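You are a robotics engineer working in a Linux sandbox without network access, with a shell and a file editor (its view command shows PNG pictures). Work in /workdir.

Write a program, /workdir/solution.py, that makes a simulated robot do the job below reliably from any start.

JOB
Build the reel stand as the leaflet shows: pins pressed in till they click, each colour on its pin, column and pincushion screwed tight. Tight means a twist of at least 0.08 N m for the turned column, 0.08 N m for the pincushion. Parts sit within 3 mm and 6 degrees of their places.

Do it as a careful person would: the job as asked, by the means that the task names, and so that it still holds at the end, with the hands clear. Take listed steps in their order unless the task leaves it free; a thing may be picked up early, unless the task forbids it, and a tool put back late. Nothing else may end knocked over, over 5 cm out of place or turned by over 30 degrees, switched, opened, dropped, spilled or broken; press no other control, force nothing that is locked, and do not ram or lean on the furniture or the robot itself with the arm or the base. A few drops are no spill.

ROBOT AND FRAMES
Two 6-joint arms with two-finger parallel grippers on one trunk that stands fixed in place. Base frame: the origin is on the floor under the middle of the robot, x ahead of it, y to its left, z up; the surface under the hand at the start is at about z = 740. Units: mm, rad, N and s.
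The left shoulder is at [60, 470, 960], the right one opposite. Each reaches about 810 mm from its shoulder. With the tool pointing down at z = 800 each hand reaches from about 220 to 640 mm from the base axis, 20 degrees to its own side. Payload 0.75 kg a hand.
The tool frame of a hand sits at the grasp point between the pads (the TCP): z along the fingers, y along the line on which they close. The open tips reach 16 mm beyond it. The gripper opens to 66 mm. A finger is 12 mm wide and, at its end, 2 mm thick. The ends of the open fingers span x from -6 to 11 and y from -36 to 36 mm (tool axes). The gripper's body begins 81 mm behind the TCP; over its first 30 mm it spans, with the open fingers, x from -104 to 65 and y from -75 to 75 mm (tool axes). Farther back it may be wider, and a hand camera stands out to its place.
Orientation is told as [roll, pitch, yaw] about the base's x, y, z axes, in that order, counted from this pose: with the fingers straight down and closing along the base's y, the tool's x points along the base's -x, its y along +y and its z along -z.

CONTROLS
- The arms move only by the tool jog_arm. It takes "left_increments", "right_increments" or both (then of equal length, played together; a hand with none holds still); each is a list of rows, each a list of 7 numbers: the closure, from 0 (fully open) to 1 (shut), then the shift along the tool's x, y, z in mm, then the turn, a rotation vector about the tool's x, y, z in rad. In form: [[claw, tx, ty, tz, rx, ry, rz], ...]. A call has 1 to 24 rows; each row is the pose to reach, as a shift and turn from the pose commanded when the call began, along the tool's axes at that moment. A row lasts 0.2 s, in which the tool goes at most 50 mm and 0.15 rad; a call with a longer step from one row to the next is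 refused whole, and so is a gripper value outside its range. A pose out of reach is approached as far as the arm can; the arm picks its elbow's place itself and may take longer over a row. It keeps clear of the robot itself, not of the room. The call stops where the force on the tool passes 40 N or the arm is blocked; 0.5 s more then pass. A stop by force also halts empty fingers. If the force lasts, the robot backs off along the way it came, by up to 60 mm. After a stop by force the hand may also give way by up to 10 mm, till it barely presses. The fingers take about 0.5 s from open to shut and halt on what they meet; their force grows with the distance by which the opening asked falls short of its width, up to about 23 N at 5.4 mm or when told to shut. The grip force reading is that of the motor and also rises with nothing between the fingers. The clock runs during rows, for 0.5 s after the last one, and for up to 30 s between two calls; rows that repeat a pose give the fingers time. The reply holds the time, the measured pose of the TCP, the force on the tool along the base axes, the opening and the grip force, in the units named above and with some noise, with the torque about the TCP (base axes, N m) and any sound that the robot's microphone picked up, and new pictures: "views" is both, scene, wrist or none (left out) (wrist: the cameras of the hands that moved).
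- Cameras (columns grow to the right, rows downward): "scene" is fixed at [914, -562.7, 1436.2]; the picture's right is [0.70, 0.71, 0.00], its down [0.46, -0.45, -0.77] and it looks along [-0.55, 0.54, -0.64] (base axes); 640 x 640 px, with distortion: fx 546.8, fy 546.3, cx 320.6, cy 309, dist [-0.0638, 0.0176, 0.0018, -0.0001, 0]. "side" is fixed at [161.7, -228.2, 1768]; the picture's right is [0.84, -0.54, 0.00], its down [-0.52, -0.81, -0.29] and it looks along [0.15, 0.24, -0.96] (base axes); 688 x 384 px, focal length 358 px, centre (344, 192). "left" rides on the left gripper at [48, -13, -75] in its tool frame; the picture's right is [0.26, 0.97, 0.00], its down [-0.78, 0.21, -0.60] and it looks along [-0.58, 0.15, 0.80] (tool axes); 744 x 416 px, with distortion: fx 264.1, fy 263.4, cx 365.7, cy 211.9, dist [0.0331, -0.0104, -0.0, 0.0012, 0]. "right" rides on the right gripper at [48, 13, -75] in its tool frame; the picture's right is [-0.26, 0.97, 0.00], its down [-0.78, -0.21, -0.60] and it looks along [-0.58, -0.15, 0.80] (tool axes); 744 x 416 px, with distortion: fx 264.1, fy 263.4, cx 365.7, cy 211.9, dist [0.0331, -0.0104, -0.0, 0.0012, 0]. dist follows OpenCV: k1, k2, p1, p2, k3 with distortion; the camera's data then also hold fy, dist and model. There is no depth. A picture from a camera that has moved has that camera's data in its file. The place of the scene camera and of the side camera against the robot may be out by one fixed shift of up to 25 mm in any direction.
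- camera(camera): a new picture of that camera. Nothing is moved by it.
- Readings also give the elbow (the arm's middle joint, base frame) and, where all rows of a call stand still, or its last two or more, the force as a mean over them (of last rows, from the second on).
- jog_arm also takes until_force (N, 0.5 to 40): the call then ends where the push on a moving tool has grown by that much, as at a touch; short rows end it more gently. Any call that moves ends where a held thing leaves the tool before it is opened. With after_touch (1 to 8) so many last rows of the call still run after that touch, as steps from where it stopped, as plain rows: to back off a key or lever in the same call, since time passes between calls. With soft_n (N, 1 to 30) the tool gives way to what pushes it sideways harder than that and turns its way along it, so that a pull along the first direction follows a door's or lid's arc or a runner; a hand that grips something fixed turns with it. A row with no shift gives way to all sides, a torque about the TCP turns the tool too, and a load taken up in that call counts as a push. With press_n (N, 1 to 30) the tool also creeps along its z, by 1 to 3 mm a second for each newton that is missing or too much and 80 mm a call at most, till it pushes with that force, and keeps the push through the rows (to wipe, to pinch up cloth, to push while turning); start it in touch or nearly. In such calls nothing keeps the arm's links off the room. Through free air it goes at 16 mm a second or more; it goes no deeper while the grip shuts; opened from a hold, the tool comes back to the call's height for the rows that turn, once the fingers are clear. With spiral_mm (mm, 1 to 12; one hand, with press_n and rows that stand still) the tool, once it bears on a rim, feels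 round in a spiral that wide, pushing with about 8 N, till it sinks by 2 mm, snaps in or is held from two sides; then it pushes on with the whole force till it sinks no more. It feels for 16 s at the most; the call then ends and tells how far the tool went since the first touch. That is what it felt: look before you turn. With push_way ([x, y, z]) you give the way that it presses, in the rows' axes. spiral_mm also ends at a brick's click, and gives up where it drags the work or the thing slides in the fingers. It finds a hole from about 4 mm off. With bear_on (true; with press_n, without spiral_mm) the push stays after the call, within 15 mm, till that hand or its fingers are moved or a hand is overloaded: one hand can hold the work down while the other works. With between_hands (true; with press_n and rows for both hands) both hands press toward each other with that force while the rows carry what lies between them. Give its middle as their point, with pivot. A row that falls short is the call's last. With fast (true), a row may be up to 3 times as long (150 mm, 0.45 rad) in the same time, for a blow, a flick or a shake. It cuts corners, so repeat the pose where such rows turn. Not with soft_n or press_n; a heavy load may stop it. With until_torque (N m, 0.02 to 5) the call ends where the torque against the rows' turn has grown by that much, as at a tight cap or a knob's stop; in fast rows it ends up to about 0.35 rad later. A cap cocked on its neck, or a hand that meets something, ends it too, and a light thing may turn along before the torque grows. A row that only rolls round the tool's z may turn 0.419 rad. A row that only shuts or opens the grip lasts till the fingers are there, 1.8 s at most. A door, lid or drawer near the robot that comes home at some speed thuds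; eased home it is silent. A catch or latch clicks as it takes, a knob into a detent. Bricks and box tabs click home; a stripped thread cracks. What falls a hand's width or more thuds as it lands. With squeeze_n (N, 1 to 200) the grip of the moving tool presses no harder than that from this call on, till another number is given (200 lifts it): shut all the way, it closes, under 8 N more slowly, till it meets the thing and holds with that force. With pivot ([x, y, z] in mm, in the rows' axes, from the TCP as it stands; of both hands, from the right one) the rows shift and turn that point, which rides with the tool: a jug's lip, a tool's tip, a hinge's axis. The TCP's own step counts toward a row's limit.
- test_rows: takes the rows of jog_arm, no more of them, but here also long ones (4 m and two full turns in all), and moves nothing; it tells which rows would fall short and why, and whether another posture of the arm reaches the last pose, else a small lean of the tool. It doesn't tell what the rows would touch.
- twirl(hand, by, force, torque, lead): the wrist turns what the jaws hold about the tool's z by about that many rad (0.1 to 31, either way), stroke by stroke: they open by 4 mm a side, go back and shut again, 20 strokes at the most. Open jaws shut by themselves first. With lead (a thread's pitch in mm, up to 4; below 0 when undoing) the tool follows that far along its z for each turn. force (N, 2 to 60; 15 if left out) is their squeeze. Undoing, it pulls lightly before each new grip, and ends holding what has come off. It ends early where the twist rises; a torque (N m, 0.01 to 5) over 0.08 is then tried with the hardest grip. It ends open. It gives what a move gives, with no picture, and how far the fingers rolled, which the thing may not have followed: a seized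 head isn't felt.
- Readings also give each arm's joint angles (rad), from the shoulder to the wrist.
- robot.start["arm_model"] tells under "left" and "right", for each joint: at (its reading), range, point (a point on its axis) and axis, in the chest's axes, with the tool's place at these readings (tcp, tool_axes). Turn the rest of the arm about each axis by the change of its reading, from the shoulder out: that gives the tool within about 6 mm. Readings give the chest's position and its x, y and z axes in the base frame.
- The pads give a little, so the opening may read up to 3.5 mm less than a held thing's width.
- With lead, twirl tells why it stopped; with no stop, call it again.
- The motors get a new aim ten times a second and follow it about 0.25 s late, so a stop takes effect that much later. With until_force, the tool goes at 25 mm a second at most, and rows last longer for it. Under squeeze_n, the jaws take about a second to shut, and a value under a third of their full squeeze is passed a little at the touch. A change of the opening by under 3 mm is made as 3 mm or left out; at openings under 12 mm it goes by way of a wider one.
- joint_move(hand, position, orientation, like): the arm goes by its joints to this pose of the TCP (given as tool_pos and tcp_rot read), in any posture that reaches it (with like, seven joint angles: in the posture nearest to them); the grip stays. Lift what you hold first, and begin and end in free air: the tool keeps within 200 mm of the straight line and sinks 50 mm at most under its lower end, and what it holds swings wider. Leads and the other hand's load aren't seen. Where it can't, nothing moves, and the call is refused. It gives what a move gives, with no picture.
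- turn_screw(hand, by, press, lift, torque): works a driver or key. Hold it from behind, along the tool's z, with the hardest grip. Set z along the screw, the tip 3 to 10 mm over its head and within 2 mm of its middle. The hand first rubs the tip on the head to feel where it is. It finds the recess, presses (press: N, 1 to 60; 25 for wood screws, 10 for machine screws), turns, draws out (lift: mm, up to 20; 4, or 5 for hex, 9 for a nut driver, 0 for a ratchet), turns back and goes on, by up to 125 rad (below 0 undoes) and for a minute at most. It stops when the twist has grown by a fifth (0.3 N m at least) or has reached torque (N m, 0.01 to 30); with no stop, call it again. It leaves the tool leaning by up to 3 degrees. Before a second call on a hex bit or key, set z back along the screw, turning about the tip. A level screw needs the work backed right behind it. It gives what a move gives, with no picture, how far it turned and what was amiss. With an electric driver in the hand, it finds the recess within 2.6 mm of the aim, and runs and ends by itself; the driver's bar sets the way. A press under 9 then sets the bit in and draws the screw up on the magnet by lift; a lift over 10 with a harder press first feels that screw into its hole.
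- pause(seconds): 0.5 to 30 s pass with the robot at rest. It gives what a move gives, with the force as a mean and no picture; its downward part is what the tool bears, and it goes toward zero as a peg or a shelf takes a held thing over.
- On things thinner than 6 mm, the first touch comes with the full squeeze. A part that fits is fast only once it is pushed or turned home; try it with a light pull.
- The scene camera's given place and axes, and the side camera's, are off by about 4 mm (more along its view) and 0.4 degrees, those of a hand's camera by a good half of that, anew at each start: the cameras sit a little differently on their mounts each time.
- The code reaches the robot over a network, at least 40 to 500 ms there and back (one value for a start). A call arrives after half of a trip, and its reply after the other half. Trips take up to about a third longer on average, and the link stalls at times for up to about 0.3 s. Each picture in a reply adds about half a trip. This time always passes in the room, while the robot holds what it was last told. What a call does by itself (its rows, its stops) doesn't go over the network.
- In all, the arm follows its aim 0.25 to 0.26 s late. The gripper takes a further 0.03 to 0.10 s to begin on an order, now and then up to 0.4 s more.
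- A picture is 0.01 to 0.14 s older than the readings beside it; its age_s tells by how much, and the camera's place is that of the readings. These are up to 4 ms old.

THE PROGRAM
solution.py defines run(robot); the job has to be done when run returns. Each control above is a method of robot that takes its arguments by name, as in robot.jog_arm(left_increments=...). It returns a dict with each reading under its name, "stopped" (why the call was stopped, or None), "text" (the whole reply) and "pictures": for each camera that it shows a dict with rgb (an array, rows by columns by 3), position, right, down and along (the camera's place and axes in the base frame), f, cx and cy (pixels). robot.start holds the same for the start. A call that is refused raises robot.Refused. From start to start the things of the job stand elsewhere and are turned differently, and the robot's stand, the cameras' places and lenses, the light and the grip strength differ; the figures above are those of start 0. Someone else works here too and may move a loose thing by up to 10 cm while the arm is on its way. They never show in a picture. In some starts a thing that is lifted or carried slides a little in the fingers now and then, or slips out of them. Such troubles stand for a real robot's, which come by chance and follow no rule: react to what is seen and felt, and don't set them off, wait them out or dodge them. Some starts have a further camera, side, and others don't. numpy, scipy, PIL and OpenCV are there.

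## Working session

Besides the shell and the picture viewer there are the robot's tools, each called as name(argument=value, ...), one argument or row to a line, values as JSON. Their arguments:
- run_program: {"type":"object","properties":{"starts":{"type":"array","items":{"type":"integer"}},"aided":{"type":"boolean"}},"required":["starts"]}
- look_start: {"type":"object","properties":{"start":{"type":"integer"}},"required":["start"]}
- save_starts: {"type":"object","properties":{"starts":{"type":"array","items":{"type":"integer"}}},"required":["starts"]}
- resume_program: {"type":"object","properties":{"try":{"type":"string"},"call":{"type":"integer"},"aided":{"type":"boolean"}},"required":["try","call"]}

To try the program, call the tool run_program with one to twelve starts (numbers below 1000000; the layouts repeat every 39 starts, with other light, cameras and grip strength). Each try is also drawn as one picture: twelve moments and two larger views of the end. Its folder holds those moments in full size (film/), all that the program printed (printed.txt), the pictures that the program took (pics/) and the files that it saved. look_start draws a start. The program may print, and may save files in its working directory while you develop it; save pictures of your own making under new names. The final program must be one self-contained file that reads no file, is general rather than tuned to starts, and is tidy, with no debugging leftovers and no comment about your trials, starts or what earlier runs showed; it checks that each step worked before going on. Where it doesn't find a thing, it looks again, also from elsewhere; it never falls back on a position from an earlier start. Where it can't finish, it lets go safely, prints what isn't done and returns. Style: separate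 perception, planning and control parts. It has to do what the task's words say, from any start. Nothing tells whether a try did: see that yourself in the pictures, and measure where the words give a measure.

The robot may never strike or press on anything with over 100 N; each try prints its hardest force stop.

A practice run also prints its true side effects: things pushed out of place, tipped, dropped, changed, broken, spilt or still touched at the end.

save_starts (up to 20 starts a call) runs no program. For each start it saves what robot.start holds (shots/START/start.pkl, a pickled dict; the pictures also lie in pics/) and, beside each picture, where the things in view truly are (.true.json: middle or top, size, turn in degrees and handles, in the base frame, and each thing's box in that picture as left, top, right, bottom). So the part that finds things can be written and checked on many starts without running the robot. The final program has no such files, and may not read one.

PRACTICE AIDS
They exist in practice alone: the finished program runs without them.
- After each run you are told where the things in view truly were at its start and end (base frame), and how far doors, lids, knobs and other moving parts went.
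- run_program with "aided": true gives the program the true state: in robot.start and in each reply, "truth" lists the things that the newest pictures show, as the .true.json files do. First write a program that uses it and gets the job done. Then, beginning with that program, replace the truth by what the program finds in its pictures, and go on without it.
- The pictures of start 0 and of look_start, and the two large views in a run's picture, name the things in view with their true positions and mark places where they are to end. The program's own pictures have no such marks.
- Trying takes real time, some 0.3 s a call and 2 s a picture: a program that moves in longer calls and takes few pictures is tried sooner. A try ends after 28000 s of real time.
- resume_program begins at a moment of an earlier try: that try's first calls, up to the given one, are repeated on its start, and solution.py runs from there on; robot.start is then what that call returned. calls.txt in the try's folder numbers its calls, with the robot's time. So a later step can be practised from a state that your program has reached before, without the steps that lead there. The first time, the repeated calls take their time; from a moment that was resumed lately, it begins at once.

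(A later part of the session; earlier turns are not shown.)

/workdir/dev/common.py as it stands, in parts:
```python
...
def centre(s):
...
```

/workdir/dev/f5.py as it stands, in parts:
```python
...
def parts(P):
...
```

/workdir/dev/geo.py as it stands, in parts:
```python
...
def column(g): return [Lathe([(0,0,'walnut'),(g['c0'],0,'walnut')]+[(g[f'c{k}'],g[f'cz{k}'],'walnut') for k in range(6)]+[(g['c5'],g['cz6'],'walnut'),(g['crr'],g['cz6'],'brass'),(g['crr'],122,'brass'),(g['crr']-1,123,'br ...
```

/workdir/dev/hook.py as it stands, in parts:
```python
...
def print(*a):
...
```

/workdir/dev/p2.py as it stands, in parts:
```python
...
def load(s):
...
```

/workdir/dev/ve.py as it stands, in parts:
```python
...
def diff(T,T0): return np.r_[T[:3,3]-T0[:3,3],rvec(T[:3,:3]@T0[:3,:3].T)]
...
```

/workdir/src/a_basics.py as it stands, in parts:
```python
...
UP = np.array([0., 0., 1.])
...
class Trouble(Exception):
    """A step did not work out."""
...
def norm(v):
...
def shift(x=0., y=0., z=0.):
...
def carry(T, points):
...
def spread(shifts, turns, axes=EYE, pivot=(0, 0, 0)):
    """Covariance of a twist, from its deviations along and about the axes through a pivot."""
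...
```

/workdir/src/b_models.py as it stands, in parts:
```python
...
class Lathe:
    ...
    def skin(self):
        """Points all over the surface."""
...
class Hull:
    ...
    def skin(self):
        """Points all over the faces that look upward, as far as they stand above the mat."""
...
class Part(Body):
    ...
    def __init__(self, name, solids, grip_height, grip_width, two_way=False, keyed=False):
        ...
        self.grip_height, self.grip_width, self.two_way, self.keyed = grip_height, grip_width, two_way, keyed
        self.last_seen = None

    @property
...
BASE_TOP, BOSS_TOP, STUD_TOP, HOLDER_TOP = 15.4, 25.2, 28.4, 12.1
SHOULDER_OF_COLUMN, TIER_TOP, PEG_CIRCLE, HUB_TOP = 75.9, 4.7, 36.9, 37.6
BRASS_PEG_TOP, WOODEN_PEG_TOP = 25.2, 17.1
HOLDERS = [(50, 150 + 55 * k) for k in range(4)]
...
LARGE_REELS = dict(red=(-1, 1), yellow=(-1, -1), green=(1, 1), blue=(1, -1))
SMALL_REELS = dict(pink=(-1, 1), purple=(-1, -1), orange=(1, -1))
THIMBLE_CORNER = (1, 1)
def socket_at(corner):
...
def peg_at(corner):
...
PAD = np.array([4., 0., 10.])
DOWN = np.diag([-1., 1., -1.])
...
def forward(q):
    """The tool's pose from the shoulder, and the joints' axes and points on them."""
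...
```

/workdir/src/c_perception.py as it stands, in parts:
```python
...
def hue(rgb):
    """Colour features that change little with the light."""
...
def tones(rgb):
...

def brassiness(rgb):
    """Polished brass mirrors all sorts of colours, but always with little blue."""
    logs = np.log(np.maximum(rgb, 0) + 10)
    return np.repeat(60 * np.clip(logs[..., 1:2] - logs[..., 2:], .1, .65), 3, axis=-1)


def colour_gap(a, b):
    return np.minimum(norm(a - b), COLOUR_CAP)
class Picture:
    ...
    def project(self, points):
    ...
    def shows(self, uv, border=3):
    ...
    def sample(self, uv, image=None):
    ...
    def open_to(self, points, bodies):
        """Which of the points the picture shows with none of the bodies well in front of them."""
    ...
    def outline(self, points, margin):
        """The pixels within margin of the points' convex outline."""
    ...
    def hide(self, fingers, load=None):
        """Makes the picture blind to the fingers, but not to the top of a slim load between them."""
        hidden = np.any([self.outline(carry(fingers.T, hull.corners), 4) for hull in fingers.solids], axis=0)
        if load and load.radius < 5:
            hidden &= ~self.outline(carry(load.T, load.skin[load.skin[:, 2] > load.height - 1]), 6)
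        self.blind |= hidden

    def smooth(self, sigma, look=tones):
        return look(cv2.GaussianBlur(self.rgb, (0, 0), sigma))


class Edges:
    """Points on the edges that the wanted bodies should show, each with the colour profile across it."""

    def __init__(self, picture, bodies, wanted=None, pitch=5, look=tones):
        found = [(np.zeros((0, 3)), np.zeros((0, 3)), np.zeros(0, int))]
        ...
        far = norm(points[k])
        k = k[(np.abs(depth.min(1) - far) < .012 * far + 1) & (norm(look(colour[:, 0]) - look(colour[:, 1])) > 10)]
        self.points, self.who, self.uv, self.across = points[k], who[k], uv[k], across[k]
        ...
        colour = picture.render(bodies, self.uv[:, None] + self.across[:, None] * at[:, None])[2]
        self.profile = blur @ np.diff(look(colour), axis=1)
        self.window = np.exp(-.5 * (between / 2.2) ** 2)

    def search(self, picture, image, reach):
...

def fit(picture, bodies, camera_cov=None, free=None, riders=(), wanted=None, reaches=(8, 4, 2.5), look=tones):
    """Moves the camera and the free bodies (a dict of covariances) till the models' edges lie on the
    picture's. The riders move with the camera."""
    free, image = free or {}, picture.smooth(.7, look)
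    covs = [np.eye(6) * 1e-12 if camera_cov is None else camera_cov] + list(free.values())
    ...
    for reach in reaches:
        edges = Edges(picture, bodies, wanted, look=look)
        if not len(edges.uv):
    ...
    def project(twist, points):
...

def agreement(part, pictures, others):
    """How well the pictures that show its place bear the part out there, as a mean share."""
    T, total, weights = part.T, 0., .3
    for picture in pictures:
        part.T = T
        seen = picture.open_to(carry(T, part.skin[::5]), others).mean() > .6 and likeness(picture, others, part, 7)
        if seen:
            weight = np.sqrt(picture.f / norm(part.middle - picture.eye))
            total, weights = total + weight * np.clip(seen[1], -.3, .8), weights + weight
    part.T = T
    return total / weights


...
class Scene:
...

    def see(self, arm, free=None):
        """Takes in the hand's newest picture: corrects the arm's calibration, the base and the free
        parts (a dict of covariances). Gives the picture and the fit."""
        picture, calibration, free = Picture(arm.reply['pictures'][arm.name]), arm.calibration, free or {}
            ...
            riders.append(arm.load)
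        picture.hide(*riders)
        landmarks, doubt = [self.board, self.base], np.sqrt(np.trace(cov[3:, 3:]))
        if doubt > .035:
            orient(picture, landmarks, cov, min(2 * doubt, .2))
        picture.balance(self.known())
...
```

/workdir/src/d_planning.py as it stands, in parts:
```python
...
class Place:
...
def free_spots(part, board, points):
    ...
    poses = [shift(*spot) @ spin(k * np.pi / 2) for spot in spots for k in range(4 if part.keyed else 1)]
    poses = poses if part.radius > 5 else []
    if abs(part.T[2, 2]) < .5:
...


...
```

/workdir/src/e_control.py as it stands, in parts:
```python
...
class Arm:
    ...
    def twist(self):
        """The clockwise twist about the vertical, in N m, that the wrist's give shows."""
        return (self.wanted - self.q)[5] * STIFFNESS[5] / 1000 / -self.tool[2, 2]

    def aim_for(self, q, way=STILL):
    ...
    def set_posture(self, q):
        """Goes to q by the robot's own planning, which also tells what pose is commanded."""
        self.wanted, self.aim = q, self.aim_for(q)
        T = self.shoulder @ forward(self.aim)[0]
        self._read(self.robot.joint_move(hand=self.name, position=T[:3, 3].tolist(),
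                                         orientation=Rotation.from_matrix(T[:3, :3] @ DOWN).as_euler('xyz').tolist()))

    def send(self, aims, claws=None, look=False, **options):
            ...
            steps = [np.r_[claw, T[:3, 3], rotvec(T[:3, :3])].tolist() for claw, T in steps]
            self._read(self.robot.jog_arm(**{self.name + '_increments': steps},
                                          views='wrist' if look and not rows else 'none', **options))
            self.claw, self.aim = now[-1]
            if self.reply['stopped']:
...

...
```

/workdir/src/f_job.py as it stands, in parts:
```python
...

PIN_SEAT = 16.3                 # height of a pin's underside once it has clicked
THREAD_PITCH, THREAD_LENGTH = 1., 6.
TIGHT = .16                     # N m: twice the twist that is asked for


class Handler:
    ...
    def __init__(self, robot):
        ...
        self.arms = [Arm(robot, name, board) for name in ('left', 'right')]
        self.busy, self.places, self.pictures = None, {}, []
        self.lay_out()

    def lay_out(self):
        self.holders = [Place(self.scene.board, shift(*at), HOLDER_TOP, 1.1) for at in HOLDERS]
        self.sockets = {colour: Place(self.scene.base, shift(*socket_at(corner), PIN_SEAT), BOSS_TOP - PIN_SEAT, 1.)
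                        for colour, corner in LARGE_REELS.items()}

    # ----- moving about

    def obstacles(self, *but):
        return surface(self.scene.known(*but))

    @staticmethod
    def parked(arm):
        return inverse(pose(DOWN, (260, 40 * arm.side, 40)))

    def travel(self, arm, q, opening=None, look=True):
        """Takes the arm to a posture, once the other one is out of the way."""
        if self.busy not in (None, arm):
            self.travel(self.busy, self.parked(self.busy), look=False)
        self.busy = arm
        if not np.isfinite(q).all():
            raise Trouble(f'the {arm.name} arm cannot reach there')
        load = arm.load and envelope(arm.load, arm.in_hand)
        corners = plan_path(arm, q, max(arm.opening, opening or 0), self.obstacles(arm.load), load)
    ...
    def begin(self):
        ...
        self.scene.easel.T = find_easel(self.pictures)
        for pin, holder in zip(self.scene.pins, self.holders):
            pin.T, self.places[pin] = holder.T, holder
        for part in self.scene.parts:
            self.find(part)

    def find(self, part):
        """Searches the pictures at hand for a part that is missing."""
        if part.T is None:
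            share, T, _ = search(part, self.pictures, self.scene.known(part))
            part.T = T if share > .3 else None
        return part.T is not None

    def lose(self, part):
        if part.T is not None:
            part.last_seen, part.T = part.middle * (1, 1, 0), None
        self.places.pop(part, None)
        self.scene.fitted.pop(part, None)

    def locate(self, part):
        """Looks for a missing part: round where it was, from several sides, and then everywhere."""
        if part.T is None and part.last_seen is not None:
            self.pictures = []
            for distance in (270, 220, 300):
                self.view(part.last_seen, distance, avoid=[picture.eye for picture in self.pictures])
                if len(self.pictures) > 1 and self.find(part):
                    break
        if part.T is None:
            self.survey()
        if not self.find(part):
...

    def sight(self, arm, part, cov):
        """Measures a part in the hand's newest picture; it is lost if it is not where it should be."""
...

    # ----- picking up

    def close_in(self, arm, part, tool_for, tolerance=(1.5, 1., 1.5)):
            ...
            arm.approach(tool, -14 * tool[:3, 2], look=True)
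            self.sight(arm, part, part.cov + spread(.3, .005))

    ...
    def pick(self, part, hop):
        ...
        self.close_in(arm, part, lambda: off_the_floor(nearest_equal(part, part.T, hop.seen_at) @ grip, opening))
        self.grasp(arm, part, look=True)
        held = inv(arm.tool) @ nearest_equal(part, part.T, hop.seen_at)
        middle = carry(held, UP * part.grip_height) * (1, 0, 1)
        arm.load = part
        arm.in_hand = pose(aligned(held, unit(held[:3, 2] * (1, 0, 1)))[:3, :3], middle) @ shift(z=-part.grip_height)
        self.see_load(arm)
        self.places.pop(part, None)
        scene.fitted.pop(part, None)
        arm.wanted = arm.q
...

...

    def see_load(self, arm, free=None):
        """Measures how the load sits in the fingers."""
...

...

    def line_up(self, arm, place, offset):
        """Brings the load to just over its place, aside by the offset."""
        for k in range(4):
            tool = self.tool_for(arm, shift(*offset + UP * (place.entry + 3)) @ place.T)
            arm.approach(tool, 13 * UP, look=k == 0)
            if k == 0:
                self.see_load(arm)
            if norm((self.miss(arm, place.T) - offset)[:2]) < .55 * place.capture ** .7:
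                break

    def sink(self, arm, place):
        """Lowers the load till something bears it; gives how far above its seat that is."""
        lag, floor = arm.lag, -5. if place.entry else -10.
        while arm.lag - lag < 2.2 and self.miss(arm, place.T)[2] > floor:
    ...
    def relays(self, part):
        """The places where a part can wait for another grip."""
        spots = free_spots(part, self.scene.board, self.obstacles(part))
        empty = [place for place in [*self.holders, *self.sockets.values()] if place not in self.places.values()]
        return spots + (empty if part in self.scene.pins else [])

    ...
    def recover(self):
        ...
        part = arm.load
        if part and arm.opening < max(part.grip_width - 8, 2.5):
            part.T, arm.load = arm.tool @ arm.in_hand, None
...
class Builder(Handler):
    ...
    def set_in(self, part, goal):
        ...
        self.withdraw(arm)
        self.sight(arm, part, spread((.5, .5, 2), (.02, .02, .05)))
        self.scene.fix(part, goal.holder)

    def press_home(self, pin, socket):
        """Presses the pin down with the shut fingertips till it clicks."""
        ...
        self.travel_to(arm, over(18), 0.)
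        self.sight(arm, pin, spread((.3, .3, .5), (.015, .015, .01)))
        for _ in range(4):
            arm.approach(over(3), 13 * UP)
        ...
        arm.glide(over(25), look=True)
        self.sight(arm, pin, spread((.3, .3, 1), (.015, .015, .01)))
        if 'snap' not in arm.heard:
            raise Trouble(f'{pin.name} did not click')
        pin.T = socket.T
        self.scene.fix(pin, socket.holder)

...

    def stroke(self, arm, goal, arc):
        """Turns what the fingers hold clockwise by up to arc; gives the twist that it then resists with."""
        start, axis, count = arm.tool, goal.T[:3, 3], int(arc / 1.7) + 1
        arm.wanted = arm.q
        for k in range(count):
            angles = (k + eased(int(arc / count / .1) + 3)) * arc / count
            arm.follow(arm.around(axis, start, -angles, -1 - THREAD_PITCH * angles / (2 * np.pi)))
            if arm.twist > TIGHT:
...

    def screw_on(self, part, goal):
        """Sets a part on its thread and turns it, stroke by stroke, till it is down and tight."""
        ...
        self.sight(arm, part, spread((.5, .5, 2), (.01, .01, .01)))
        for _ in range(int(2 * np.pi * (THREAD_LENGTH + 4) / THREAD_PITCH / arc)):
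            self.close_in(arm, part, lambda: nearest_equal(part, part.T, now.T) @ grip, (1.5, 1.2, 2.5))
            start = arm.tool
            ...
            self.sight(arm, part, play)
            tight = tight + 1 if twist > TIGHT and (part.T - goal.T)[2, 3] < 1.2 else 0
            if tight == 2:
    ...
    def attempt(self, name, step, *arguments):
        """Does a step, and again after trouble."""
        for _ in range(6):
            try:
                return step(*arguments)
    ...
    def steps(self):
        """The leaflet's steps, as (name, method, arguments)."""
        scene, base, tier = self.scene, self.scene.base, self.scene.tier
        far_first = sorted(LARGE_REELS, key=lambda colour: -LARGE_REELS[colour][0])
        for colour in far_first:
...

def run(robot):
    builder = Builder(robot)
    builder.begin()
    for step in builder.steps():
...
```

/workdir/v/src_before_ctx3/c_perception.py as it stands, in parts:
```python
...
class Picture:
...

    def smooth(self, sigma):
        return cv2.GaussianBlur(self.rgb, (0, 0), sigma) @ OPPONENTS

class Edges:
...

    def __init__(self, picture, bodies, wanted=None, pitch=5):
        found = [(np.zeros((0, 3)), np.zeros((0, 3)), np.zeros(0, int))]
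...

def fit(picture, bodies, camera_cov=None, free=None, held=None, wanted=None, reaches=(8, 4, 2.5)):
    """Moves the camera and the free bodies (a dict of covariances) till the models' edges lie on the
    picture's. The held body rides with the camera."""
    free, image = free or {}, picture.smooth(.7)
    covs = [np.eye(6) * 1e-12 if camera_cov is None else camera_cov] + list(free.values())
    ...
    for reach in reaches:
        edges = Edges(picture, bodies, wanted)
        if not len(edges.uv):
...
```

```bash
cd /workdir; sed -n 55,175p runs/015_start0/dev.log | cut -c1-175; cat dev/q3.py
```

```text
>> find pin 1 [ 50.  150.   28.5] err[0.  0.  0.5] tilt 0/0 yaw 0/-90 0.0s
>> plan pin 1 cost 3.7 left pitch 35 to [45.45 45.39 16.27] 0.3s
#12 t61 travel r err[ 0.4  0.1 -0.6] F[3 0 0] open66.0
#13 t66 travel l err[-0.8  3.7 -2.7] F[-5  3  1] open20.2
#13 see l q0.91 n270 tool[-0.1  1.1 -0.1] base[-0.  -0.6] | pin 1 q0.67 n49 d[-0.   0.  -0.2] [-0.9 -0.1  0. ] z-0.2 err[-0.1  0.5  0.3] tilt 1/0 yaw 0/-90
#14 t70 approach l err[-0.9  3.  -2. ] F[-6  5  1] open20.2
#14 see l q0.90 n265 tool[-0.1 -0.  -0.2] base[-0.2 -1.1] | pin 1 q0.82 n64 d[ 0.1 -0.2  0.1] [0.4 0.  0. ] z-0.0 err[-0.   0.1  0.5] tilt 0/0 yaw 0/-90
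#15 t72 approach l err[-0.7  0.3 -0.1] F[-6  4  1] open20.2
#15 see l q0.93 n277 tool[-0.1 -0.2  0. ] base[-0.3 -1.5] | pin 1 q0.89 n64 d[ 0.  -0.2 -0. ] [0.4 0.  0. ] z-0.1 err[ 0.  -0.3  0.4] tilt 0/0 yaw 0/-90
#16 see l q0.91 n200 tool[-0.  -0.2  0.1] base[ 0.  -1.8] | pin 1 q0.78 n33 d[ 0.3  0.  -0.1] [-0.1  0.7  0. ] z-0.0 err[-0.2 -0.6  0.5] tilt 1/0 yaw -0/-90
#17 t77 pick l err[-0.7  0.2 -2.3] F[-1  1 -2] open4.6
#18 t79 pick l err[-0.3 -0.7 -2.1] F[ 0  1 -4] open4.6
#18 see l q0.95 n311 tool[ 0.4  0.2 -0. ] base[-0.3 -1.1] | pin 1 q0.83 n56 d[-0.7  0.2  0.4] [-0.1 -1.7  0.1] z49.0 err[ 0.1 -0.1  0.5] tilt 1/0 yaw -0/-90
>> plan_put cost 1.2 pitch 34 arc 0 0.0s
#19 t84 travel l err[-1.5  1.7 -5.2] F[-5  8  0] open4.6
#19 see l q0.78 n437 tool[ 0.2 -0.1  0. ] base[-0.1 -0.3] | pin 1 q0.39 n55 d[-0.3 -0.1  0.5] [-0.  -1.4 -0. ] z35.7 err[ 0.3 -0.6  0.2] tilt 1/2 yaw 45/-45
#20 t86 approach l err[-0.5  1.6 -2.3] F[-2  3  2] open4.6
#20 see l q0.76 n410 tool[-0.1  0.1  0.1] base[-0.  -0.2] | pin 1 q0.53 n56 d[ 0.6 -0.1 -0.1] [ 0.2  1.1 -0.1] z25.8 err[ 0.3 -0.5  0.3] tilt 1/3 yaw 45/-45
#21 t89 approach l err[ 0.   0.7 -1. ] F[-2  2  1] open4.6
#22 t91 approach l err[-0.1  0.5  0.2] F[-2  3  1] open4.6
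>> line_up miss[-0.13  0.4  12.12] offset[0. 0.] 0.1s
#23 t93 sink l err[ 0.6 -0.1  0.3] F[-2  0  1] open4.6
#24 t95 sink l err[ 0.3  0.1 -0. ] F[-4  7  1] open4.6
#25 t97 sink l err[0.3 0.  0.8] F[-2  3  2] open4.6
#26 t99 sink l err[ 0.4 -0.4  1.1] F[-5  6  3] open4.6
#27 t101 sink l err[ 0.7 -0.9  4. ] F[-3  4  5] open4.6
>> sink pin 1 miss[ 0.89 -0.99  0.88] entry 8.9 0.0s
#29 t106 withdraw l err[ 1.7 -1.7  3.6] F[ 6 -6 -2] open19.8
#29 see l q0.82 n404 tool[-0.1  0.1 -0. ] base[-0.1 -0.2] | pin 1 q0.69 n56 d[ 0.1 -0.   0.7] [0.1 0.5 0. ] z17.0 err[ 0.3 -0.3 -0.5] tilt 0/0 yaw 45/-54
#31 t113 travel l err[-0.5 -0.4  0.8] F[2 0 1] open19.8
#32 t118 travel r err[ 0.6 -0.9 -2.2] F[-5 -5  1] open0.0
#32 see r q0.83 n277 tool[ 1.  -0.3  0.1] base[-0.2 -0.2] | pin 1 q0.52 n57 d[-0.1  0.1 -0.1] [-0.4 -0.2  0. ] z17.0 err[ 0.2  0.  -0.5] tilt 0/0 yaw 45/-54
#33 t121 approach r err[-0.7  0.7  0.6] F[1 0 1] open0.0
#34 t123 press_home r err[0.9 1.8 1.2] F[4 3 4] open0.0
#35 t125 press_home r err[1.5 2.1 4.2] F[1 1 5] open0.0
#37 jog_arm !!! None snap
#39 t133 press_home r err[-0.8 -1.5 -1.9] F[ 4  3 -2] open0.0
#39 see r q0.83 n281 tool[-0.   0.2 -0.3] base[-0.2 -0.3] | pin 1 q0.45 n55 d[-0.1  0.  -0.7] [ 0.2 -0.3 -0. ] z16.3 err[-0.1 -0.1 -0.2] tilt 0/0 yaw 45/-54
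CHECKPOINT pin_for_the_blue_reel call 39
========== pin for the blue reel t133 cpu21
>> find pin 2 [ 50.  205.   28.5] err[0.  0.  0.5] tilt 0/0 yaw 0/-90 0.0s
>> find pin 3 [ 50.  260.   28.5] err[0.  0.  0.5] tilt 0/0 yaw 0/-90 0.0s
>> find pin 4 [ 50.  315.   28.5] err[0.  0.  0.5] tilt 0/0 yaw 0/-90 0.0s
>> plan pin 2 cost 7.9 left pitch 20 to [ 50. 150.   0.] 0.5s
>> plan pin 3 cost 8.0 left pitch 20 to [ 50. 150.   0.] 0.5s
>> plan pin 4 cost 8.0 left pitch 20 to [ 50. 150.   0.] 0.5s
>> find pin 2 [ 50.  205.   28.5] err[0.  0.  0.5] tilt 0/0 yaw 0/-90 0.0s
>> plan pin 2 cost 7.9 left pitch 20 to [ 50. 150.   0.] 0.5s
#40 t140 travel r err[ 0.5 -0.3  0. ] F[3 0 1] open0.0
#41 t146 travel l err[-2.5  1.6 -1.2] F[-4  3  1] open19.8
#41 see l q0.90 n311 tool[ 0.3 -0.2 -0.2] base[-0.3 -0.6] | pin 2 q0.86 n53 d[-0.  -0.1 -0. ] [ 0.1  0.1 -0. ] z-0.0 err[ 0.  -0.1  0.5] tilt 0/0 yaw 0/-90
#42 t149 approach l err[-1.1  2.3 -1.1] F[-3  3  1] open19.8
#42 see l q0.73 n259 tool[-0.2 -0.2 -0.2] base[-0.1 -1. ] | pin 2 q0.77 n67 d[ 0.1 -0.1 -0.2] [0.1 0.2 0. ] z-0.3 err[ 0.2 -0.2  0.2] tilt 0/0 yaw 0/-90
#43 t151 approach l err[-0.9 -0.2 -0.3] F[-4  4  1] open19.8
#43 see l q0.74 n262 tool[-0.   0.  -0.1] base[-0.3 -1.1] | pin 2 q0.79 n67 d[ 0.2 -0.1 -0.1] [0.1 0.2 0. ] z-0.4 err[ 0.5 -0.4  0.1] tilt 1/0 yaw 0/-90
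#44 see l q0.84 n300 tool[ 0.1 -0.1 -0.2] base[-0.1 -1.3] | pin 2 q0.96 n30 d[ 0.6  0.2 -0.3] [-0.2  1.4  0. ] z-0.5 err[ 0.2  0.1 -1. ] tilt 2/0 yaw 0/-90
#45 t156 pick l err[0.6 0.  0.4] F[ 3 -3 -2] open4.8
#46 t158 pick l err[-0.5  0.6 -1.9] F[ 1  0 -2] open4.8
#46 see l q0.83 n361 tool[-0.   0.2  0.3] base[ 0.1 -0.4] | pin 2 q0.95 n44 d[-1.2 -0.1  0.3] [ 0.1 -2.2 -0. ] z49.2 err[ 0.7 -0.1 -0.3] tilt 0/1 yaw 0/-90
>> plan_put cost 0.3 pitch 19 arc 0 0.0s
#47 t161 travel l err[-1.9  2.  -1.9] F[-6  6  0] open4.8
#47 see l q0.77 n337 tool[ 0.2  0.1 -0. ] base[ 0.  -0.2] | pin 2 q0.93 n45 d[-0.1 -0.  -0.1] [ 0.1  0.1 -0. ] z26.3 err[ 0.4  0.1 -0.2] tilt 1/1 yaw -0/-90
#48 t164 approach l err[ 0.1  2.4 -1.2] F[0 1 1] open4.8
#48 see l q0.75 n323 tool[-0.1 -0.3 -0.1] base[ 0.2 -0.2] | pin 2 q0.73 n45 d[ 0.4 -0.  -0. ] [ 0.1  0.7 -0.1] z13.7 err[ 0.1  0.1 -0.8] tilt 1/1 yaw -0/-90
#49 t166 approach l err[-0.6 -0.7  0.3] F[0 0 0] open4.8
#50 t169 approach l err[-0.8 -1.3 -0.6] F[-2  2  1] open4.8
#51 t171 approach l err[ 0.7 -0.7 -0.3] F[0 1 1] open4.8
>> line_up miss[ 0.76 -0.76 14.83] offset[0. 0.] 0.1s
#52 t173 sink l err[-0.7 -0.9 -0.2] F[0 0 2] open4.8
#53 t175 sink l err[-0.1 -0.4  1.3] F[-5  4  2] open4.8
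#54 t177 sink l err[ 0.1 -0.3  1.3] F[-2  1  2] open4.8
#55 t179 sink l err[-0.3  0.1  1.5] F[-1  2  2] open4.8
#56 t181 sink l err[ 0.  -0.   1.2] F[-6  5  4] open4.8
#57 t183 sink l err[ 0.4 -0.3  4.1] F[-6  6  5] open4.8
>> sink pin 2 miss[ 0.36 -0.43 -0.7 ] entry 12.1 0.0s
#59 t188 withdraw l err[-0.6  0.   0.9] F[ 6 -5 -1] open19.8
>> find pin 2 [ 50.  150.   28.5] err[0.  0.  0.5] tilt nan/0 yaw 0/-90 0.0s
>> plan pin 2 cost 5.4 right pitch 45 to [ 45.12 -45.27  16.31] 0.3s
#60 t194 travel l err[0.9 0.4 0.4] F[3 0 1] open19.8
#62 t201 travel r err[-1.1 -1.4 -1.6] F[-4 -5  2] open20.0
#62 see r q0.87 n400 tool[-0.2  0.2  0.6] base[ 0.1 -0.3] | pin 2 q0.86 n51 d[-0.   0.  -0.2] [-0.  -0.2 -0. ] z-0.2 err[-0.1  0.   0.3] tilt 0/0 yaw 0/-90
#63 t204 approach r err[-3.3  0.2 -2.9] F[-4 -6  2] open20.0
#63 see r q0.87 n322 tool[ 0.1  0.3 -0.1] base[-0.3 -0.8] | pin 2 q0.88 n64 d[0.2 0.1 0.1] [-0.2  0.4 -0. ] z-0.1 err[0.3 0.2 0.4] tilt 0/0 yaw 0/-90
#64 t206 approach r err[-0.3 -0.4  0.3] F[-5 -7  1] open20.0
#64 see r q0.90 n350 tool[ 0.1 -0.4 -0.4] base[-0.3 -0.8] | pin 2 q0.91 n64 d[0.3 0.1 0. ] [-0.2  0.5 -0. ] z-0.1 err[0.9 0.4 0.4] tilt 1/0 yaw 0/-90
#65 see r q0.92 n334 tool[ 0.1 -0.   0. ] base[-0.2 -0.8] | pin 2 q0.83 n35 d[ 0.4  0.  -0.4] [ 0.   1.3 -0. ] z-0.1 err[ 1.   0.5 -0.6] tilt 2/1 yaw 0/-90
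#66 t211 pick r err[0.8 0.1 1.1] F[ 3  6 -4] open4.6
#67 t214 pick r err[0.3 2.7 5.1] F[ 4  4 -3] open4.6
#67 see r q0.96 n250 tool[-0.2  0.1  0.3] base[-0.3 -0.9] | pin 2 q0.87 n54 d[-0.5 -0.2  0.5] [ 0.  -1.5 -0. ] z56.4 err[ 1.3  0.2 -0.1] tilt 0/0 yaw 1/-90
>> plan_put cost 1.0 pitch 45 arc 0 0.0s
#68 t219 travel r err[-0.4  0.  -0.5] F[-1 -2  1] open4.6
#68 see r q0.94 n277 tool[-0.4 -0.5  0.4] base[-0.1 -0.5] | pin 2 q0.97 n57 d[-0.1 -0.1  0.1] [ 0.  -0.2 -0. ] z41.1 err[ 0.7 -1.5  0.6] tilt 0/0 yaw -60/-150
#69 t222 approach r err[-1.4  0.2 -0.9] F[-2 -2  2] open4.6
#69 see r q0.89 n253 tool[-0.1  0.1  0.1] base[-0.1 -0.5] | pin 2 q0.90 n60 d[ 0.5  0.  -0.5] [-0.1  1.6  0.1] z27.3 err[ 0.4 -1.3 -0.2] tilt 2/0 yaw -60/-150
#70 t224 approach r err[-0.7  0.4  0.2] F[-2 -3  1] open4.6
#71 t227 approach r err[-0.7 -0.7 -0.9] F[-4 -4  1] open4.6
#72 t229 approach r err[-0.5  0.4 -1.2] F[-3 -5  2] open4.6
>> line_up miss[-0.64  0.47 10.64] offset[0. 0.] 0.1s
#73 t231 sink r err[-0.   0.6  0.4] F[-3 -3  3] open4.6
#74 t233 sink r err[0.5 0.3 3.1] F[-4 -4  5] open4.6
>> sink pin 2 miss[0.59 0.44 8.97] entry 8.9 0.0s
#75 t235 put r err[ 0.6  0.6 -1.5] F[ 1  2 -2] open4.6
#75 see r q0.94 n282 tool[-0.1  0.  -0. ] base[-0.1 -0.5] | pin 2 q0.93 n57 d[-0.4 -0.1  0.4] [ 0.1 -1.  -0.1] z39.7 err[ 0.5 -0.9  0.2] tilt 1/2 yaw -60/-150
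#76 t238 approach r err[-0.9  0.7 -1. ] F[-4 -4  2] open4.6
#76 see r q0.90 n260 tool[-0.   0.1  0.1] base[-0.  -0.6] | pin 2 q0.83 n60 d[ 0.3  0.1 -0.3] [-0.1  1.1  0.1] z27.2 err[ 0.7 -0.9  0.7] tilt 1/1 yaw -60/-150
#77 t241 approach r err[0.6 0.5 1.2] F[-2 -2  1] open4.6
#78 t243 approach r err[ 0.8 -0.2  0.7] F[-1 -2  2] open4.6
#79 t246 approach r err[ 0.  -0.6 -1.5] F[-3 -4  2] open4.6
>> line_up miss[-0.35 -0.89 10.45] offset[-0.4 -0.2] 0.1s
#80 t248 sink r err[ 0.  -0.  -0.1] F[-1 -1  1] open4.6
#81 t250 sink r err[-0.1  0.1 -0.7] F[-2 -3  2] open4.6
#82 t251 sink r err[ 0.2 -0.1 -0.2] F[ 0 -2  2] open4.6
#83 t253 sink r err[0.8 0.2 1.3] F[-5 -4  5] open4.6
#84 t255 sink r err[0.9 0.4 4.2] F[-6 -5  5] open4.6
>> sink pin 2 miss[0.68 0.24 1.15] entry 8.9 0.0s
#86 t260 withdraw r err[ 2.8 -0.7 -0.1] F[ 4  5 -4] open19.6
#86 see r q0.92 n253 tool[-0.   0.1  0.1] base[ 0.  -0.4] | pin 2 q0.78 n53 d[ 0.  -0.1  0.5] [0.1 0.3 0. ] z16.7 err[ 0.1 -0.8 -0.8] tilt 0/0 yaw -61/-167
#87 t266 travel r err[-2.2  0.4 -2.2] F[-3 -1  0] open0.0
#87 see r q0.70 n327 tool[ 0.4  0.  -0.4] base[ 0.1 -0.2] | pin 2 q0.19 n41 d[-0.1  0.2  0. ] [-0.4 -0.   0. ] z16.8 err[ 0.  -0.4 -0.7] tilt 0/0 yaw -61/-167
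PRINT pin for the blue reel: the pin 2 is not where it was
Traceback (most recent call last):
exec(open('/workdir/dev/common.py').read())
def mock(s):
    b=Builder.__new__(Builder); b.scene=sc=Scene(); b.busy=None; b.places={}; b.pictures=[]; c=centre(s)
    b.lay_out()
    class A(Arm):
        def __init__(a,name):
            a.name,a.side=name,1 if name=='right' else -1; a.calibration=Calibration(shift(*(np.array([60,-470*a.side,960])-c)),a.side); a.load=None
    b.arms=[A('left'),A('right')]
    pools=dict(large=[sc.reels[k] for k in LARGE_REELS],small=[sc.reels[k] for k in SMALL_REELS],upper=[sc.tier],silver=[sc.thimble],turned=[sc.column],pincushion=[sc.cushion])
    for t in truth(s):
        k=t['name'].split()[0]
        if pools.get(k):
            p=pools[k].pop((s*7)%len(pools[k])); R=rot(UP*np.radians(t['yaw']))
            if t['tilt']>45: R=R@rot((np.radians(t['tilt']),0,0))
            p.T=pose(R,t['centre']-c)@shift(z=-p.height/2)
    sc.easel.T=shift(x=150)
    for pin,h in zip(sc.pins,b.holders): pin.T,b.places[pin]=h.T,h
    return b
def route(b,part,goal,out):
    for k in range(4):
        hop=b.plan(part,goal)
        if not np.isfinite(hop.cost): out.append('XXX'); break
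        pitch=np.degrees(np.arcsin(-hop.pick[2,0])); a=hop.arm; a.load=part; a.in_hand=inv(hop.pick)@hop.seen_at
        h=b.plan_put(a,hop.place); a.load=None
        out.append(f"{a.name[0]}{pitch:.0f}"+('' if np.isfinite(h.cost) else '!!')+(f'({hop.cost:.0f})' if k==0 and hop.cost>6.5 else ''))
        part.T=hop.place.T; b.places.pop(part,None)
        if hop.place.entry: b.places[part]=hop.place
        if hop.place is goal: break
    part.T=goal.T; b.places[part]=goal; b.scene.fix(part,goal.holder)
if __name__=='__main__':
  for s in map(int,sys.argv[1:]):
    b=mock(s); line=[]; t0=time.time()
    if any(p.T is None for p in b.scene.parts): print(s,'missing',[p.name for p in b.scene.parts if p.T is None]); continue
    for name,fn,*a in b.steps():
        out=[]
        if fn==b.fit_pin:
            goal=a[0]; pin=min([p for p in b.scene.pins if p not in b.scene.fitted],key=lambda p:b.plan(p,goal).cost); route(b,pin,goal,out)
            try: h=plan_press(carry(pin.T,UP*57),b.arms,b.obstacles(pin)); out.append(f'P{h.arm.name[0]}{np.degrees(np.arcsin(-h.tool[2,0])):.0f}')
            except Trouble: out.append('PXXX')
        else:
            route(b,a[0],a[1],out)
            if fn==b.screw_on:
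                h=Station(a[0],Place(a[1].holder,a[1].local,screwed=True),b.arms,b.obstacles(a[0])).check().best(); out.append(f'S{h.arm.name[0]}{np.degrees(np.arcsin(-h.tool[2,0])):.0f}a{np.degrees(h.arc):.0f}'+('' if np.isfinite(h.cost) else 'XXX'))
        line.append('>'.join(out))
    print(s,centre(s)[:2].astype(int),' '.join(line),f'{time.time()-t0:.0f}s',flush=True)
```

```bash
cd /workdir; cp -r src v/src_before_ctx4; python - <<'P'
import re
def sub(f,a,b,n=1):
    s=open(f).read(); assert s.count(a)>=1,(f,a); open(f,'w').write(s.replace(a,b,n))
f='src/c_perception.py'
sub(f,'''def brassiness(rgb):
    """Polished brass mirrors all sorts of colours, but always with little blue."""
    logs = np.log(np.maximum(rgb, 0) + 10)
    return np.repeat(60 * np.clip(logs[..., 1:2] - logs[..., 2:], .1, .65), 3, axis=-1)


''','')
sub(f,'''    def smooth(self, sigma, look=tones):
        return look(cv2''','''    def smooth(self, sigma):
        return tones(cv2''')
sub(f,'pitch=5, look=tones):','pitch=5):')
sub(f,'(norm(look(colour[:, 0]) - look(colour[:, 1])) > 10)','(norm(tones(colour[:, 0] - colour[:, 1])) > 10)')
sub(f,'np.diff(look(colour), axis=1)','np.diff(tones(colour), axis=1)')
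sub(f,'reaches=(8, 4, 2.5), look=tones):','reaches=(8, 4, 2.5)):')
sub(f,'picture.smooth(.7, look)','picture.smooth(.7)')
sub(f,'Edges(picture, bodies, wanted, look=look)','Edges(picture, bodies, wanted)')
sub(f,'''        if load and load.radius < 5:
            hidden &=''','''        if load and load.slim:
            hidden &=''')
sub(f,'''def agreement(part, pictures, others):''','''def brass_share(picture, pin, others):
    """How much of a pin's length in sight looks like brass, which mirrors anything but blue; else None."""
    points = carry(pin.T, np.outer(np.linspace(.3, .95, 14) * pin.height, UP))
    shown = picture.open_to(points, others)
    return (hue(picture.sample(picture.project(points)[None])[0])[shown, 1] < -.35).mean() if shown.sum() > 3 else None


def support(picture, part, others):
    """How well the picture's colours bear a part out at its pose, up to 1; None if it is out of sight."""
    if part.slim:
        share = brass_share(picture, part, others)
        return share and .8 * share
    T = part.T
    seen = picture.open_to(carry(T, part.skin[::5]), others).mean() > .6 and likeness(picture, others, part, 7)
    part.T = T
    return np.clip(seen[1], -.3, .8) if seen else None


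def agreement(part, pictures, others):''')
sub(f,'''    T, total, weights = part.T, 0., .3
    for picture in pictures:
        part.T = T
        seen = picture.open_to(carry(T, part.skin[::5]), others).mean() > .6 and likeness(picture, others, part, 7)
        if seen:
            weight = np.sqrt(picture.f / norm(part.middle - picture.eye))
            total, weights = total + weight * np.clip(seen[1], -.3, .8), weights + weight
    part.T = T
    return total / weights''','''    total, weights = 0., .3
    for picture in pictures:
        share, weight = support(picture, part, others), np.sqrt(picture.f / norm(part.middle - picture.eye))
        if share is not None:
            total, weights = total + weight * share, weights + weight
    return total / weights''')
sub(f,'''    def see(self, arm, free=None):
        """Takes in the hand's newest picture: corrects the arm's calibration, the base and the free
        parts (a dict of covariances). Gives the picture and the fit."""''','''    def see(self, arm, free=None, ignored=None):
        """Takes in the hand's newest picture: corrects the arm's calibration, the base and the free
        parts (a dict of covariances), without regard to some points of the load. Gives the picture and
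        the fit."""''')
sub(f,'''        picture.hide(*riders)
''','''        picture.hide(*riders)
        if ignored is not None:
            picture.blind |= picture.outline(carry(arm.load.T, ignored), 7)
''')
f='src/b_models.py'
sub(f,'''        self.last_seen = None
''','''        self.slim, self.last_seen = self.radius < 5, None
''')
sub('src/d_planning.py','poses = poses if part.radius > 5 else []','poses = [] if part.slim else poses')
f='src/e_control.py'
sub(f,'''        """The clockwise twist about the vertical, in N m, that the wrist's give shows."""
        return (self.wanted - self.q)[5] * STIFFNESS[5] / 1000 / -self.tool[2, 2]
''','''        """The torque, in N m, that resists a clockwise turn about the vertical."""
        return self.reply[self.name + '_ft_torque'][2]

    def call(self, control, **arguments):
        try:
            self._read(getattr(self.robot, control)(**arguments))
        except self.robot.Refused as refusal:
            raise Trouble(f'the {self.name} arm refused: {refusal}')
''')
sub(f,'''        self.wanted, self.aim = q, self.aim_for(q)
        T = self.shoulder @ forward(self.aim)[0]
        self._read(self.robot.joint_move(hand=self.name, position=T[:3, 3].tolist(),
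                                         orientation=Rotation.from_matrix(T[:3, :3] @ DOWN).as_euler('xyz').tolist()))
''','''        T = self.shoulder @ forward(self.aim_for(q))[0]
        self.call('joint_move', hand=self.name, position=T[:3, 3].tolist(),
                  orientation=Rotation.from_matrix(T[:3, :3] @ DOWN).as_euler('xyz').tolist())
        self.wanted, self.aim = q, self.aim_for(q)
''')
sub(f,'''            self._read(self.robot.jog_arm(**{self.name + '_increments': steps},
                                          views='wrist' if look and not rows else 'none', **options))
''','''            self.call('jog_arm', **{self.name + '_increments': steps}, views='wrist' if look and not rows else 'none',
                      **options)
''')
P
python - <<'P'
s=open('/workdir/src/f_job.py').read()
def sub(a,b):
    global s
    assert s.count(a)==1,(s.count(a),a); s=s.replace(a,b)
def between(a,b,new):
    global s
    i=s.index(a); j=s.index(b,i); s=s[:i]+new+s[j:]
sub('''THREAD_PITCH, THREAD_LENGTH = 1., 6.
TIGHT = .16                     # N m: twice the twist that is asked for
''','''THREAD_PITCH, THREAD_LENGTH = 1., 4.
TIGHT = .17                     # N m: the twist that is asked for, on top of the joints' own friction
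''')
between('    def lay_out(self):','    # ----- moving about','''    def lay_out(self):
        """The pins' holders, and the places that the leaflet gives the pins and the other parts."""
        scene, base, tier = self.scene, self.scene.base, self.scene.tier
        self.holders = [Place(scene.board, shift(*at), HOLDER_TOP, 1.1) for at in HOLDERS]
        self.sockets = {colour: Place(base, shift(*socket_at(corner), PIN_SEAT), BOSS_TOP - PIN_SEAT, 1.)
                        for colour, corner in LARGE_REELS.items()}
        rod, shoulder = scene.column.height - SHOULDER_OF_COLUMN, COLUMN_SEAT + SHOULDER_OF_COLUMN
        self.goals = {
            scene.column: Place(base, shift(z=COLUMN_SEAT), STUD_TOP - COLUMN_SEAT, 1.5, screwed=True),
            tier: Place(base, shift(z=shoulder), rod, 1.5),
            scene.thimble: Place(tier, shift(*peg_at(THIMBLE_CORNER), TIER_TOP), WOODEN_PEG_TOP - TIER_TOP, 2.),
            scene.cushion: Place(base, shift(z=shoulder + HUB_TOP), rod - HUB_TOP, 1.5, screwed=True)}
        for colour, corner in LARGE_REELS.items():
            pin_top = PIN_SEAT + scene.pins[0].height
            self.goals[scene.reels[colour]] = Place(base, shift(*socket_at(corner), BOSS_TOP), pin_top - BOSS_TOP)
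        for colour, corner in SMALL_REELS.items():
            self.goals[scene.reels[colour]] = Place(tier, shift(*peg_at(corner), TIER_TOP), BRASS_PEG_TOP - TIER_TOP)

    def empty_holes(self):
        return [place for place in [*self.holders, *self.sockets.values()] if place not in self.places.values()]

''')
sub('''PIN_SEAT = 16.3                 # height of a pin's underside once it has clicked
''','''PIN_SEAT, COLUMN_SEAT = 16.3, 16.5      # heights of their undersides once they are home
''')
between('        for pin, holder in zip(self.scene.pins, self.holders):','    def locate(self, part):','''        for part in self.scene.parts:
            self.find(part)

    def find(self, part):
        """Searches the pictures at hand for a missing part: in the places made for it, then all over."""
        if part.T is None:
            others, options = self.scene.known(part), []
            seats = self.empty_holes() if part.slim else [self.goals[part]] if part in self.brought else []
            for seat in seats:
                part.T = seat.T
                options.append((agreement(part, self.pictures, others), seat))
            share, seat = max(options, key=lambda option: option[0], default=(0, None))
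            if share > .3:
                part.T, self.places[part] = seat.T, seat
            else:
                share, T, _ = search(part, self.pictures, others)
                part.T = T if share > .3 else None
        return part.T is not None

    def lose(self, part):
        if part.T is not None:
            part.last_seen, part.T = part.middle, None
        self.places.pop(part, None)
        self.scene.fitted.pop(part, None)

''')
sub("self.busy, self.places, self.pictures = None, {}, []","self.busy, self.places, self.pictures, self.brought = None, {}, [], set()")
sub("self.view(part.last_seen, distance, avoid","self.view(part.last_seen * (1, 1, .5), distance, avoid")
between('    def sight(self, arm, part, cov):','    # ----- picking up','''    def sight(self, arm, part, cov=None):
        """Measures a part in the hand's newest picture; it is lost if it is not where it should be.
        A pin in a hole can only stand upright there."""
        if part.slim and part in self.places:
            picture, edges_agree = self.scene.see(arm)[0], False
            part.T = self.places[part].T
        else:
            picture, result = self.scene.see(arm, {part: part.cov + spread(.3, .005) if cov is None else cov})
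            edges_agree = result.counts[part] < 8 or result.qualities[part] > .25
        share = None if edges_agree else support(picture, part, self.scene.known(part))
        if share is not None and share < .2:
            self.lose(part)
            raise Trouble(f'the {part.name} is not where it was')

''')
sub("            self.sight(arm, part, part.cov + spread(.3, .005))","            self.sight(arm, part)")
sub('''        self.grasp(arm, part, look=True)
        held =''','''        self.grasp(arm, part, look=True)
        if part.slim:
            scene.see(arm)
        held =''')
sub('''        self.see_load(arm)
        self.places.pop(part, None)
''','''        if not part.slim:
            self.see_load(arm)
        self.places.pop(part, None)
''')
between('    def see_load(self, arm, free=None):','    @staticmethod\n    def miss','''    def see_load(self, arm, slide=1.5, sway=.04, over_hole=False):
        """Measures how the load sits in the fingers, where it may have slid along its axis and swayed
        between the pads. Over a hole a pin's shiny foot cannot be told from what it mirrors."""
        part = arm.load
        if self.has_slipped_out(arm):
            raise Trouble(f'the {part.name} slipped out')
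        held, across = arm.tool @ arm.in_hand, arm.tool[:3, 1]
        axes = np.c_[np.cross(across, held[:3, 2]), across, held[:3, 2]]
        pivot = carry(arm.tool, PAD) - held[:3, 3]
        if part.slim:
            slip = spread((.15, .15, slide), (.008, sway, .01), axes, pivot)
            self.scene.see(arm, {part: slip}, part.skin[part.skin[:, 2] < 12] if over_hole else None)
        else:
            self.scene.see(arm, {part: spread((1, .25, 1.5), (.015, .04, .015), axes, pivot)})

    @staticmethod
    def has_slipped_out(arm):
        return arm.opening < max(arm.load.grip_width - 8, 2.5)

''')
between('    def line_up(self, arm, place, offset):','    def sink(self','''    def line_up(self, arm, place, offset):
        """Brings the load to just over its place, aside by the offset."""
        for k in range(6):
            tool = self.tool_for(arm, shift(*offset + UP * (place.entry + 3)) @ place.T)
            arm.approach(tool, 13 * UP, look=k == 0)
            if k == 0:
                self.see_load(arm, .3, .002, over_hole=True)
            aside = norm((self.miss(arm, place.T) - offset)[:2])
            if aside < .55 * place.capture ** .7 * max(1, k - 1):
                return
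        raise Trouble(f'the {arm.load.name} cannot be brought over its place')

''')
sub('''        self.see_load(arm)
        for _ in range(14):''','''        self.see_load(arm, 2, .004, over_hole=True)
        if place is self.goals.get(arm.load):
            self.brought.add(arm.load)
        for _ in range(TRIES_AT_A_HOLE):''')
sub('''            self.see_load(arm)
        raise Trouble(f'the {arm.load.name} does not go in')''','''            self.see_load(arm, .3, .03, over_hole=True)
        raise Trouble(f'the {arm.load.name} does not go in')''')
sub('''        spots = free_spots(part, self.scene.board, self.obstacles(part))
        empty = [place for place in [*self.holders, *self.sockets.values()] if place not in self.places.values()]
        return spots + (empty if part in self.scene.pins else [])''','''        return free_spots(part, self.scene.board, self.obstacles(part)) + (self.empty_holes() if part.slim else [])''')
sub("if part and arm.opening < max(part.grip_width - 8, 2.5):","if part and self.has_slipped_out(arm):")
sub('''TIGHT = .17 ''','''TRIES_AT_A_HOLE, TRIES_AT_A_STEP = 8, 6
TIGHT = .17 ''')
sub('''        self.sight(arm, pin, spread((.3, .3, .5), (.015, .015, .01)))
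''','''        self.sight(arm, pin)
''')
sub('''        self.sight(arm, pin, spread((.3, .3, 1), (.015, .015, .01)))
''','''        self.sight(arm, pin)
''')
sub('''        pin.T = socket.T
        self.scene.fix''','''        self.scene.fix''')
sub('''        self.sight(arm, part, spread((.5, .5, 2), (.02, .02, .05)))
        self.scene.fix(part, goal.holder)
''','''        self.sight(arm, part, spread((.5, .5, 2), (.02, .02, .05)))
        if not part.slim:
            self.scene.fix(part, goal.holder)
''')
between('    def stroke(self, arm, goal, arc):','    def screw_on','''    def stroke(self, arm, goal, arc):
        """Turns what the fingers hold clockwise by arc; gives the twist that it then resists with."""
        angles, arm.wanted = eased(int(arc / .11) + 3) * arc, arm.q
        arm.follow(arm.around(goal.T[:3, 3], arm.tool, -angles, -1 - THREAD_PITCH * angles / (2 * np.pi)))
        return arm.twist

''')
sub("(THREAD_LENGTH + 4) / THREAD_PITCH / arc)):","(THREAD_LENGTH + 2) / THREAD_PITCH / arc) + 2):")
sub("@ grip, (1.5, 1.2, 2.5))","@ grip, (2.5, 2, 3))")
sub("(part.T - goal.T)[2, 3] < 1.2 else 0","(part.T - goal.T)[2, 3] < 1.5 else 0")
sub("        for _ in range(6):\n            try:","        for _ in range(TRIES_AT_A_STEP):\n            try:")
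between('''        scene, base, tier = self.scene, self.scene.base, self.scene.tier
        far_first''','\n\ndef run(robot)','''        scene = self.scene
        for colour in sorted(LARGE_REELS, key=lambda colour: (-LARGE_REELS[colour][0], LARGE_REELS[colour][1])):
            yield f'pin for the {colour} reel', self.fit_pin, self.sockets[colour]
        large, small = ([scene.reels[colour] for colour in sorted(plan, key=lambda colour: -plan[colour][0])]
                        for plan in (LARGE_REELS, SMALL_REELS))
        for part in (scene.column, *large, scene.tier, *small, scene.thimble, scene.cushion):
            goal = self.goals[part]
            yield part.name, self.screw_on if goal.screwed else self.set_in, part, goal
''')
open('/workdir/src/f_job.py','w').write(s)
P
sed -i 's/b.pictures=\[\]; c=centre/b.pictures=[]; b.brought=set(); c=centre/' dev/q3.py
python - <<'P'
exec(open('/workdir/dev/common.py').read())
d={}
for s in range(39): d.setdefault(tuple(centre(s)[:2].astype(int).tolist()),[]).append(s)
for k in sorted(d): print(k,d[k])
P
```

```text
(443, -190) [21]
(443, -140) [20]
(443, -40) [12]
(493, -190) [2, 17, 27]
(493, -140) [13, 18, 19]
(493, -90) [0, 1, 3, 5, 6, 7, 9, 10, 11, 14, 15, 16, 28, 32, 36, 37]
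(493, -40) [23, 24, 29, 38]
(493, 10) [8, 22, 34, 35]
(543, -90) [4, 25, 26, 30, 31, 33]
```

```bash
cd /workdir; (python dev/q3.py 4 25 26 30 21 20 > v/q3a.txt 2>&1 &) ; python dev/q3.py 31 33 12 2 13 0 23 8 > v/q3b.txt 2>&1; sleep 3; cat v/q3a.txt v/q3b.txt
```

```text
4 [543 -90] l30>r20>Pr15 l30>r30>Pr25 l30>r15>Pr-0 l30>Pr10 r20>Sr25a105 l45 l5>r20 l30 r5 r20 r30 r20 r10 r25 r25>Sr30a105 19s
25 [543 -90] l30>r20>Pr15 l30>r30>Pr25 l30>r15>Pr-0 l30>Pr10 r20>Sr25a105 l45 l-0>r20 l30 l5>r5 r20 r30 r20 r10 r25 r25>Sr30a105 19s
26 [543 -90] l30>r20>Pr15 l30>r30>Pr25 l30>r15>Pr-0 l30>Pr10 r20>Sr25a105 l45 r20 r30 l5>r5 r20 r-30 r20 r10 r25 r25>Sr30a105 20s
30 [543 -90] l30>r20>Pr15 l30>r30>Pr25 l30>r15>Pr-0 l30>Pr10 r20>Sr25a105 l45 l5>r20 l30 r20 r20 r30 r20 r10 r25 r30>Sr30a105 19s
21 [ 443 -190] r10>Pr-0 r25>Pr-0 r35>Pr-0 l35>Pr-0 r5>Sr5a240 r5 r15 r10 r5 r5 r-10 r-5 r-0 r-10 r5>Sr5a240 25s
20 [ 443 -140] r20>Pr-0 r35>Pr5 l25>r5>Pr-0 l25>Pr-0 r5>Sr5a240 l40 r30 r15 r5 r5 r-0 r-5 r-0 r10 r5>Sr5a240 26s
31 [543 -90] l30>r20>Pr15 l30>r30>Pr25 l30>r15>Pr-0 l30>Pr10 r20>Sr25a105 l45 l5>r20 l30 r25 r20 r25 r20 r10 r25 r25>Sr30a105 18s
33 [543 -90] l30>r20>Pr15 l30>r30>Pr25 l30>r15>Pr-0 l30>Pr10 r20>Sr25a105 r5(7)>l45 r20 l30 l20>r5 r20 r30 r20 r10 r25 r25>Sr30a105 20s
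12 [443 -40] l35>Pr5 l20>Pl15 l20>Pr-0 l5>Pl5 r-0>Sr-0a240 l20 l-5>r10 l5 l25 r10 r10 r10 r-0 r20 r25>Sr20a120 22s
2 [ 493 -190] r20>Pr-0 r35>Pr5 r45>Pr-0 l45>Pr-0 r5>Sr5a240 r20 r5 l5>r5 r25 r-0 r15 r5 r-0 r5 r5>Sr5a240 22s
13 [ 493 -140] r30>Pr-0 l30>r15>Pr10 l30>r5>Pr-0 l30>Pr-0 r5>Sr5a240 r25 r5 r35 r10 r5 r5 r5 r5 r20 r20>Sr-0a240 25s
0 [493 -90] l20>r5>Pr5 l35>Pr20 l40>Pr-0 l20>Pr5 r-0>Sr-0a240 l35 l5>r10 l25 l-5>r10 r20 r10 r15 r5 r15 r15>Sr20a120 22s
23 [493 -40] l10>r15>Pr10 l25>Pl25 l30>Pr-0 l10>Pl10 r20>Sr25a120 l30 r40 l15 l30 r25 r25 l25 r10 r25 r30>Sr30a120 19s
8 [493  10] l35>Pr20 l20>Pl15 l20>Pr5 l5>Pl5 r30>Sl25a90 l20 l-5>r25 l5 r10 r35 r30 r35 r-25 r30 l30>Sl35a90 17s
```

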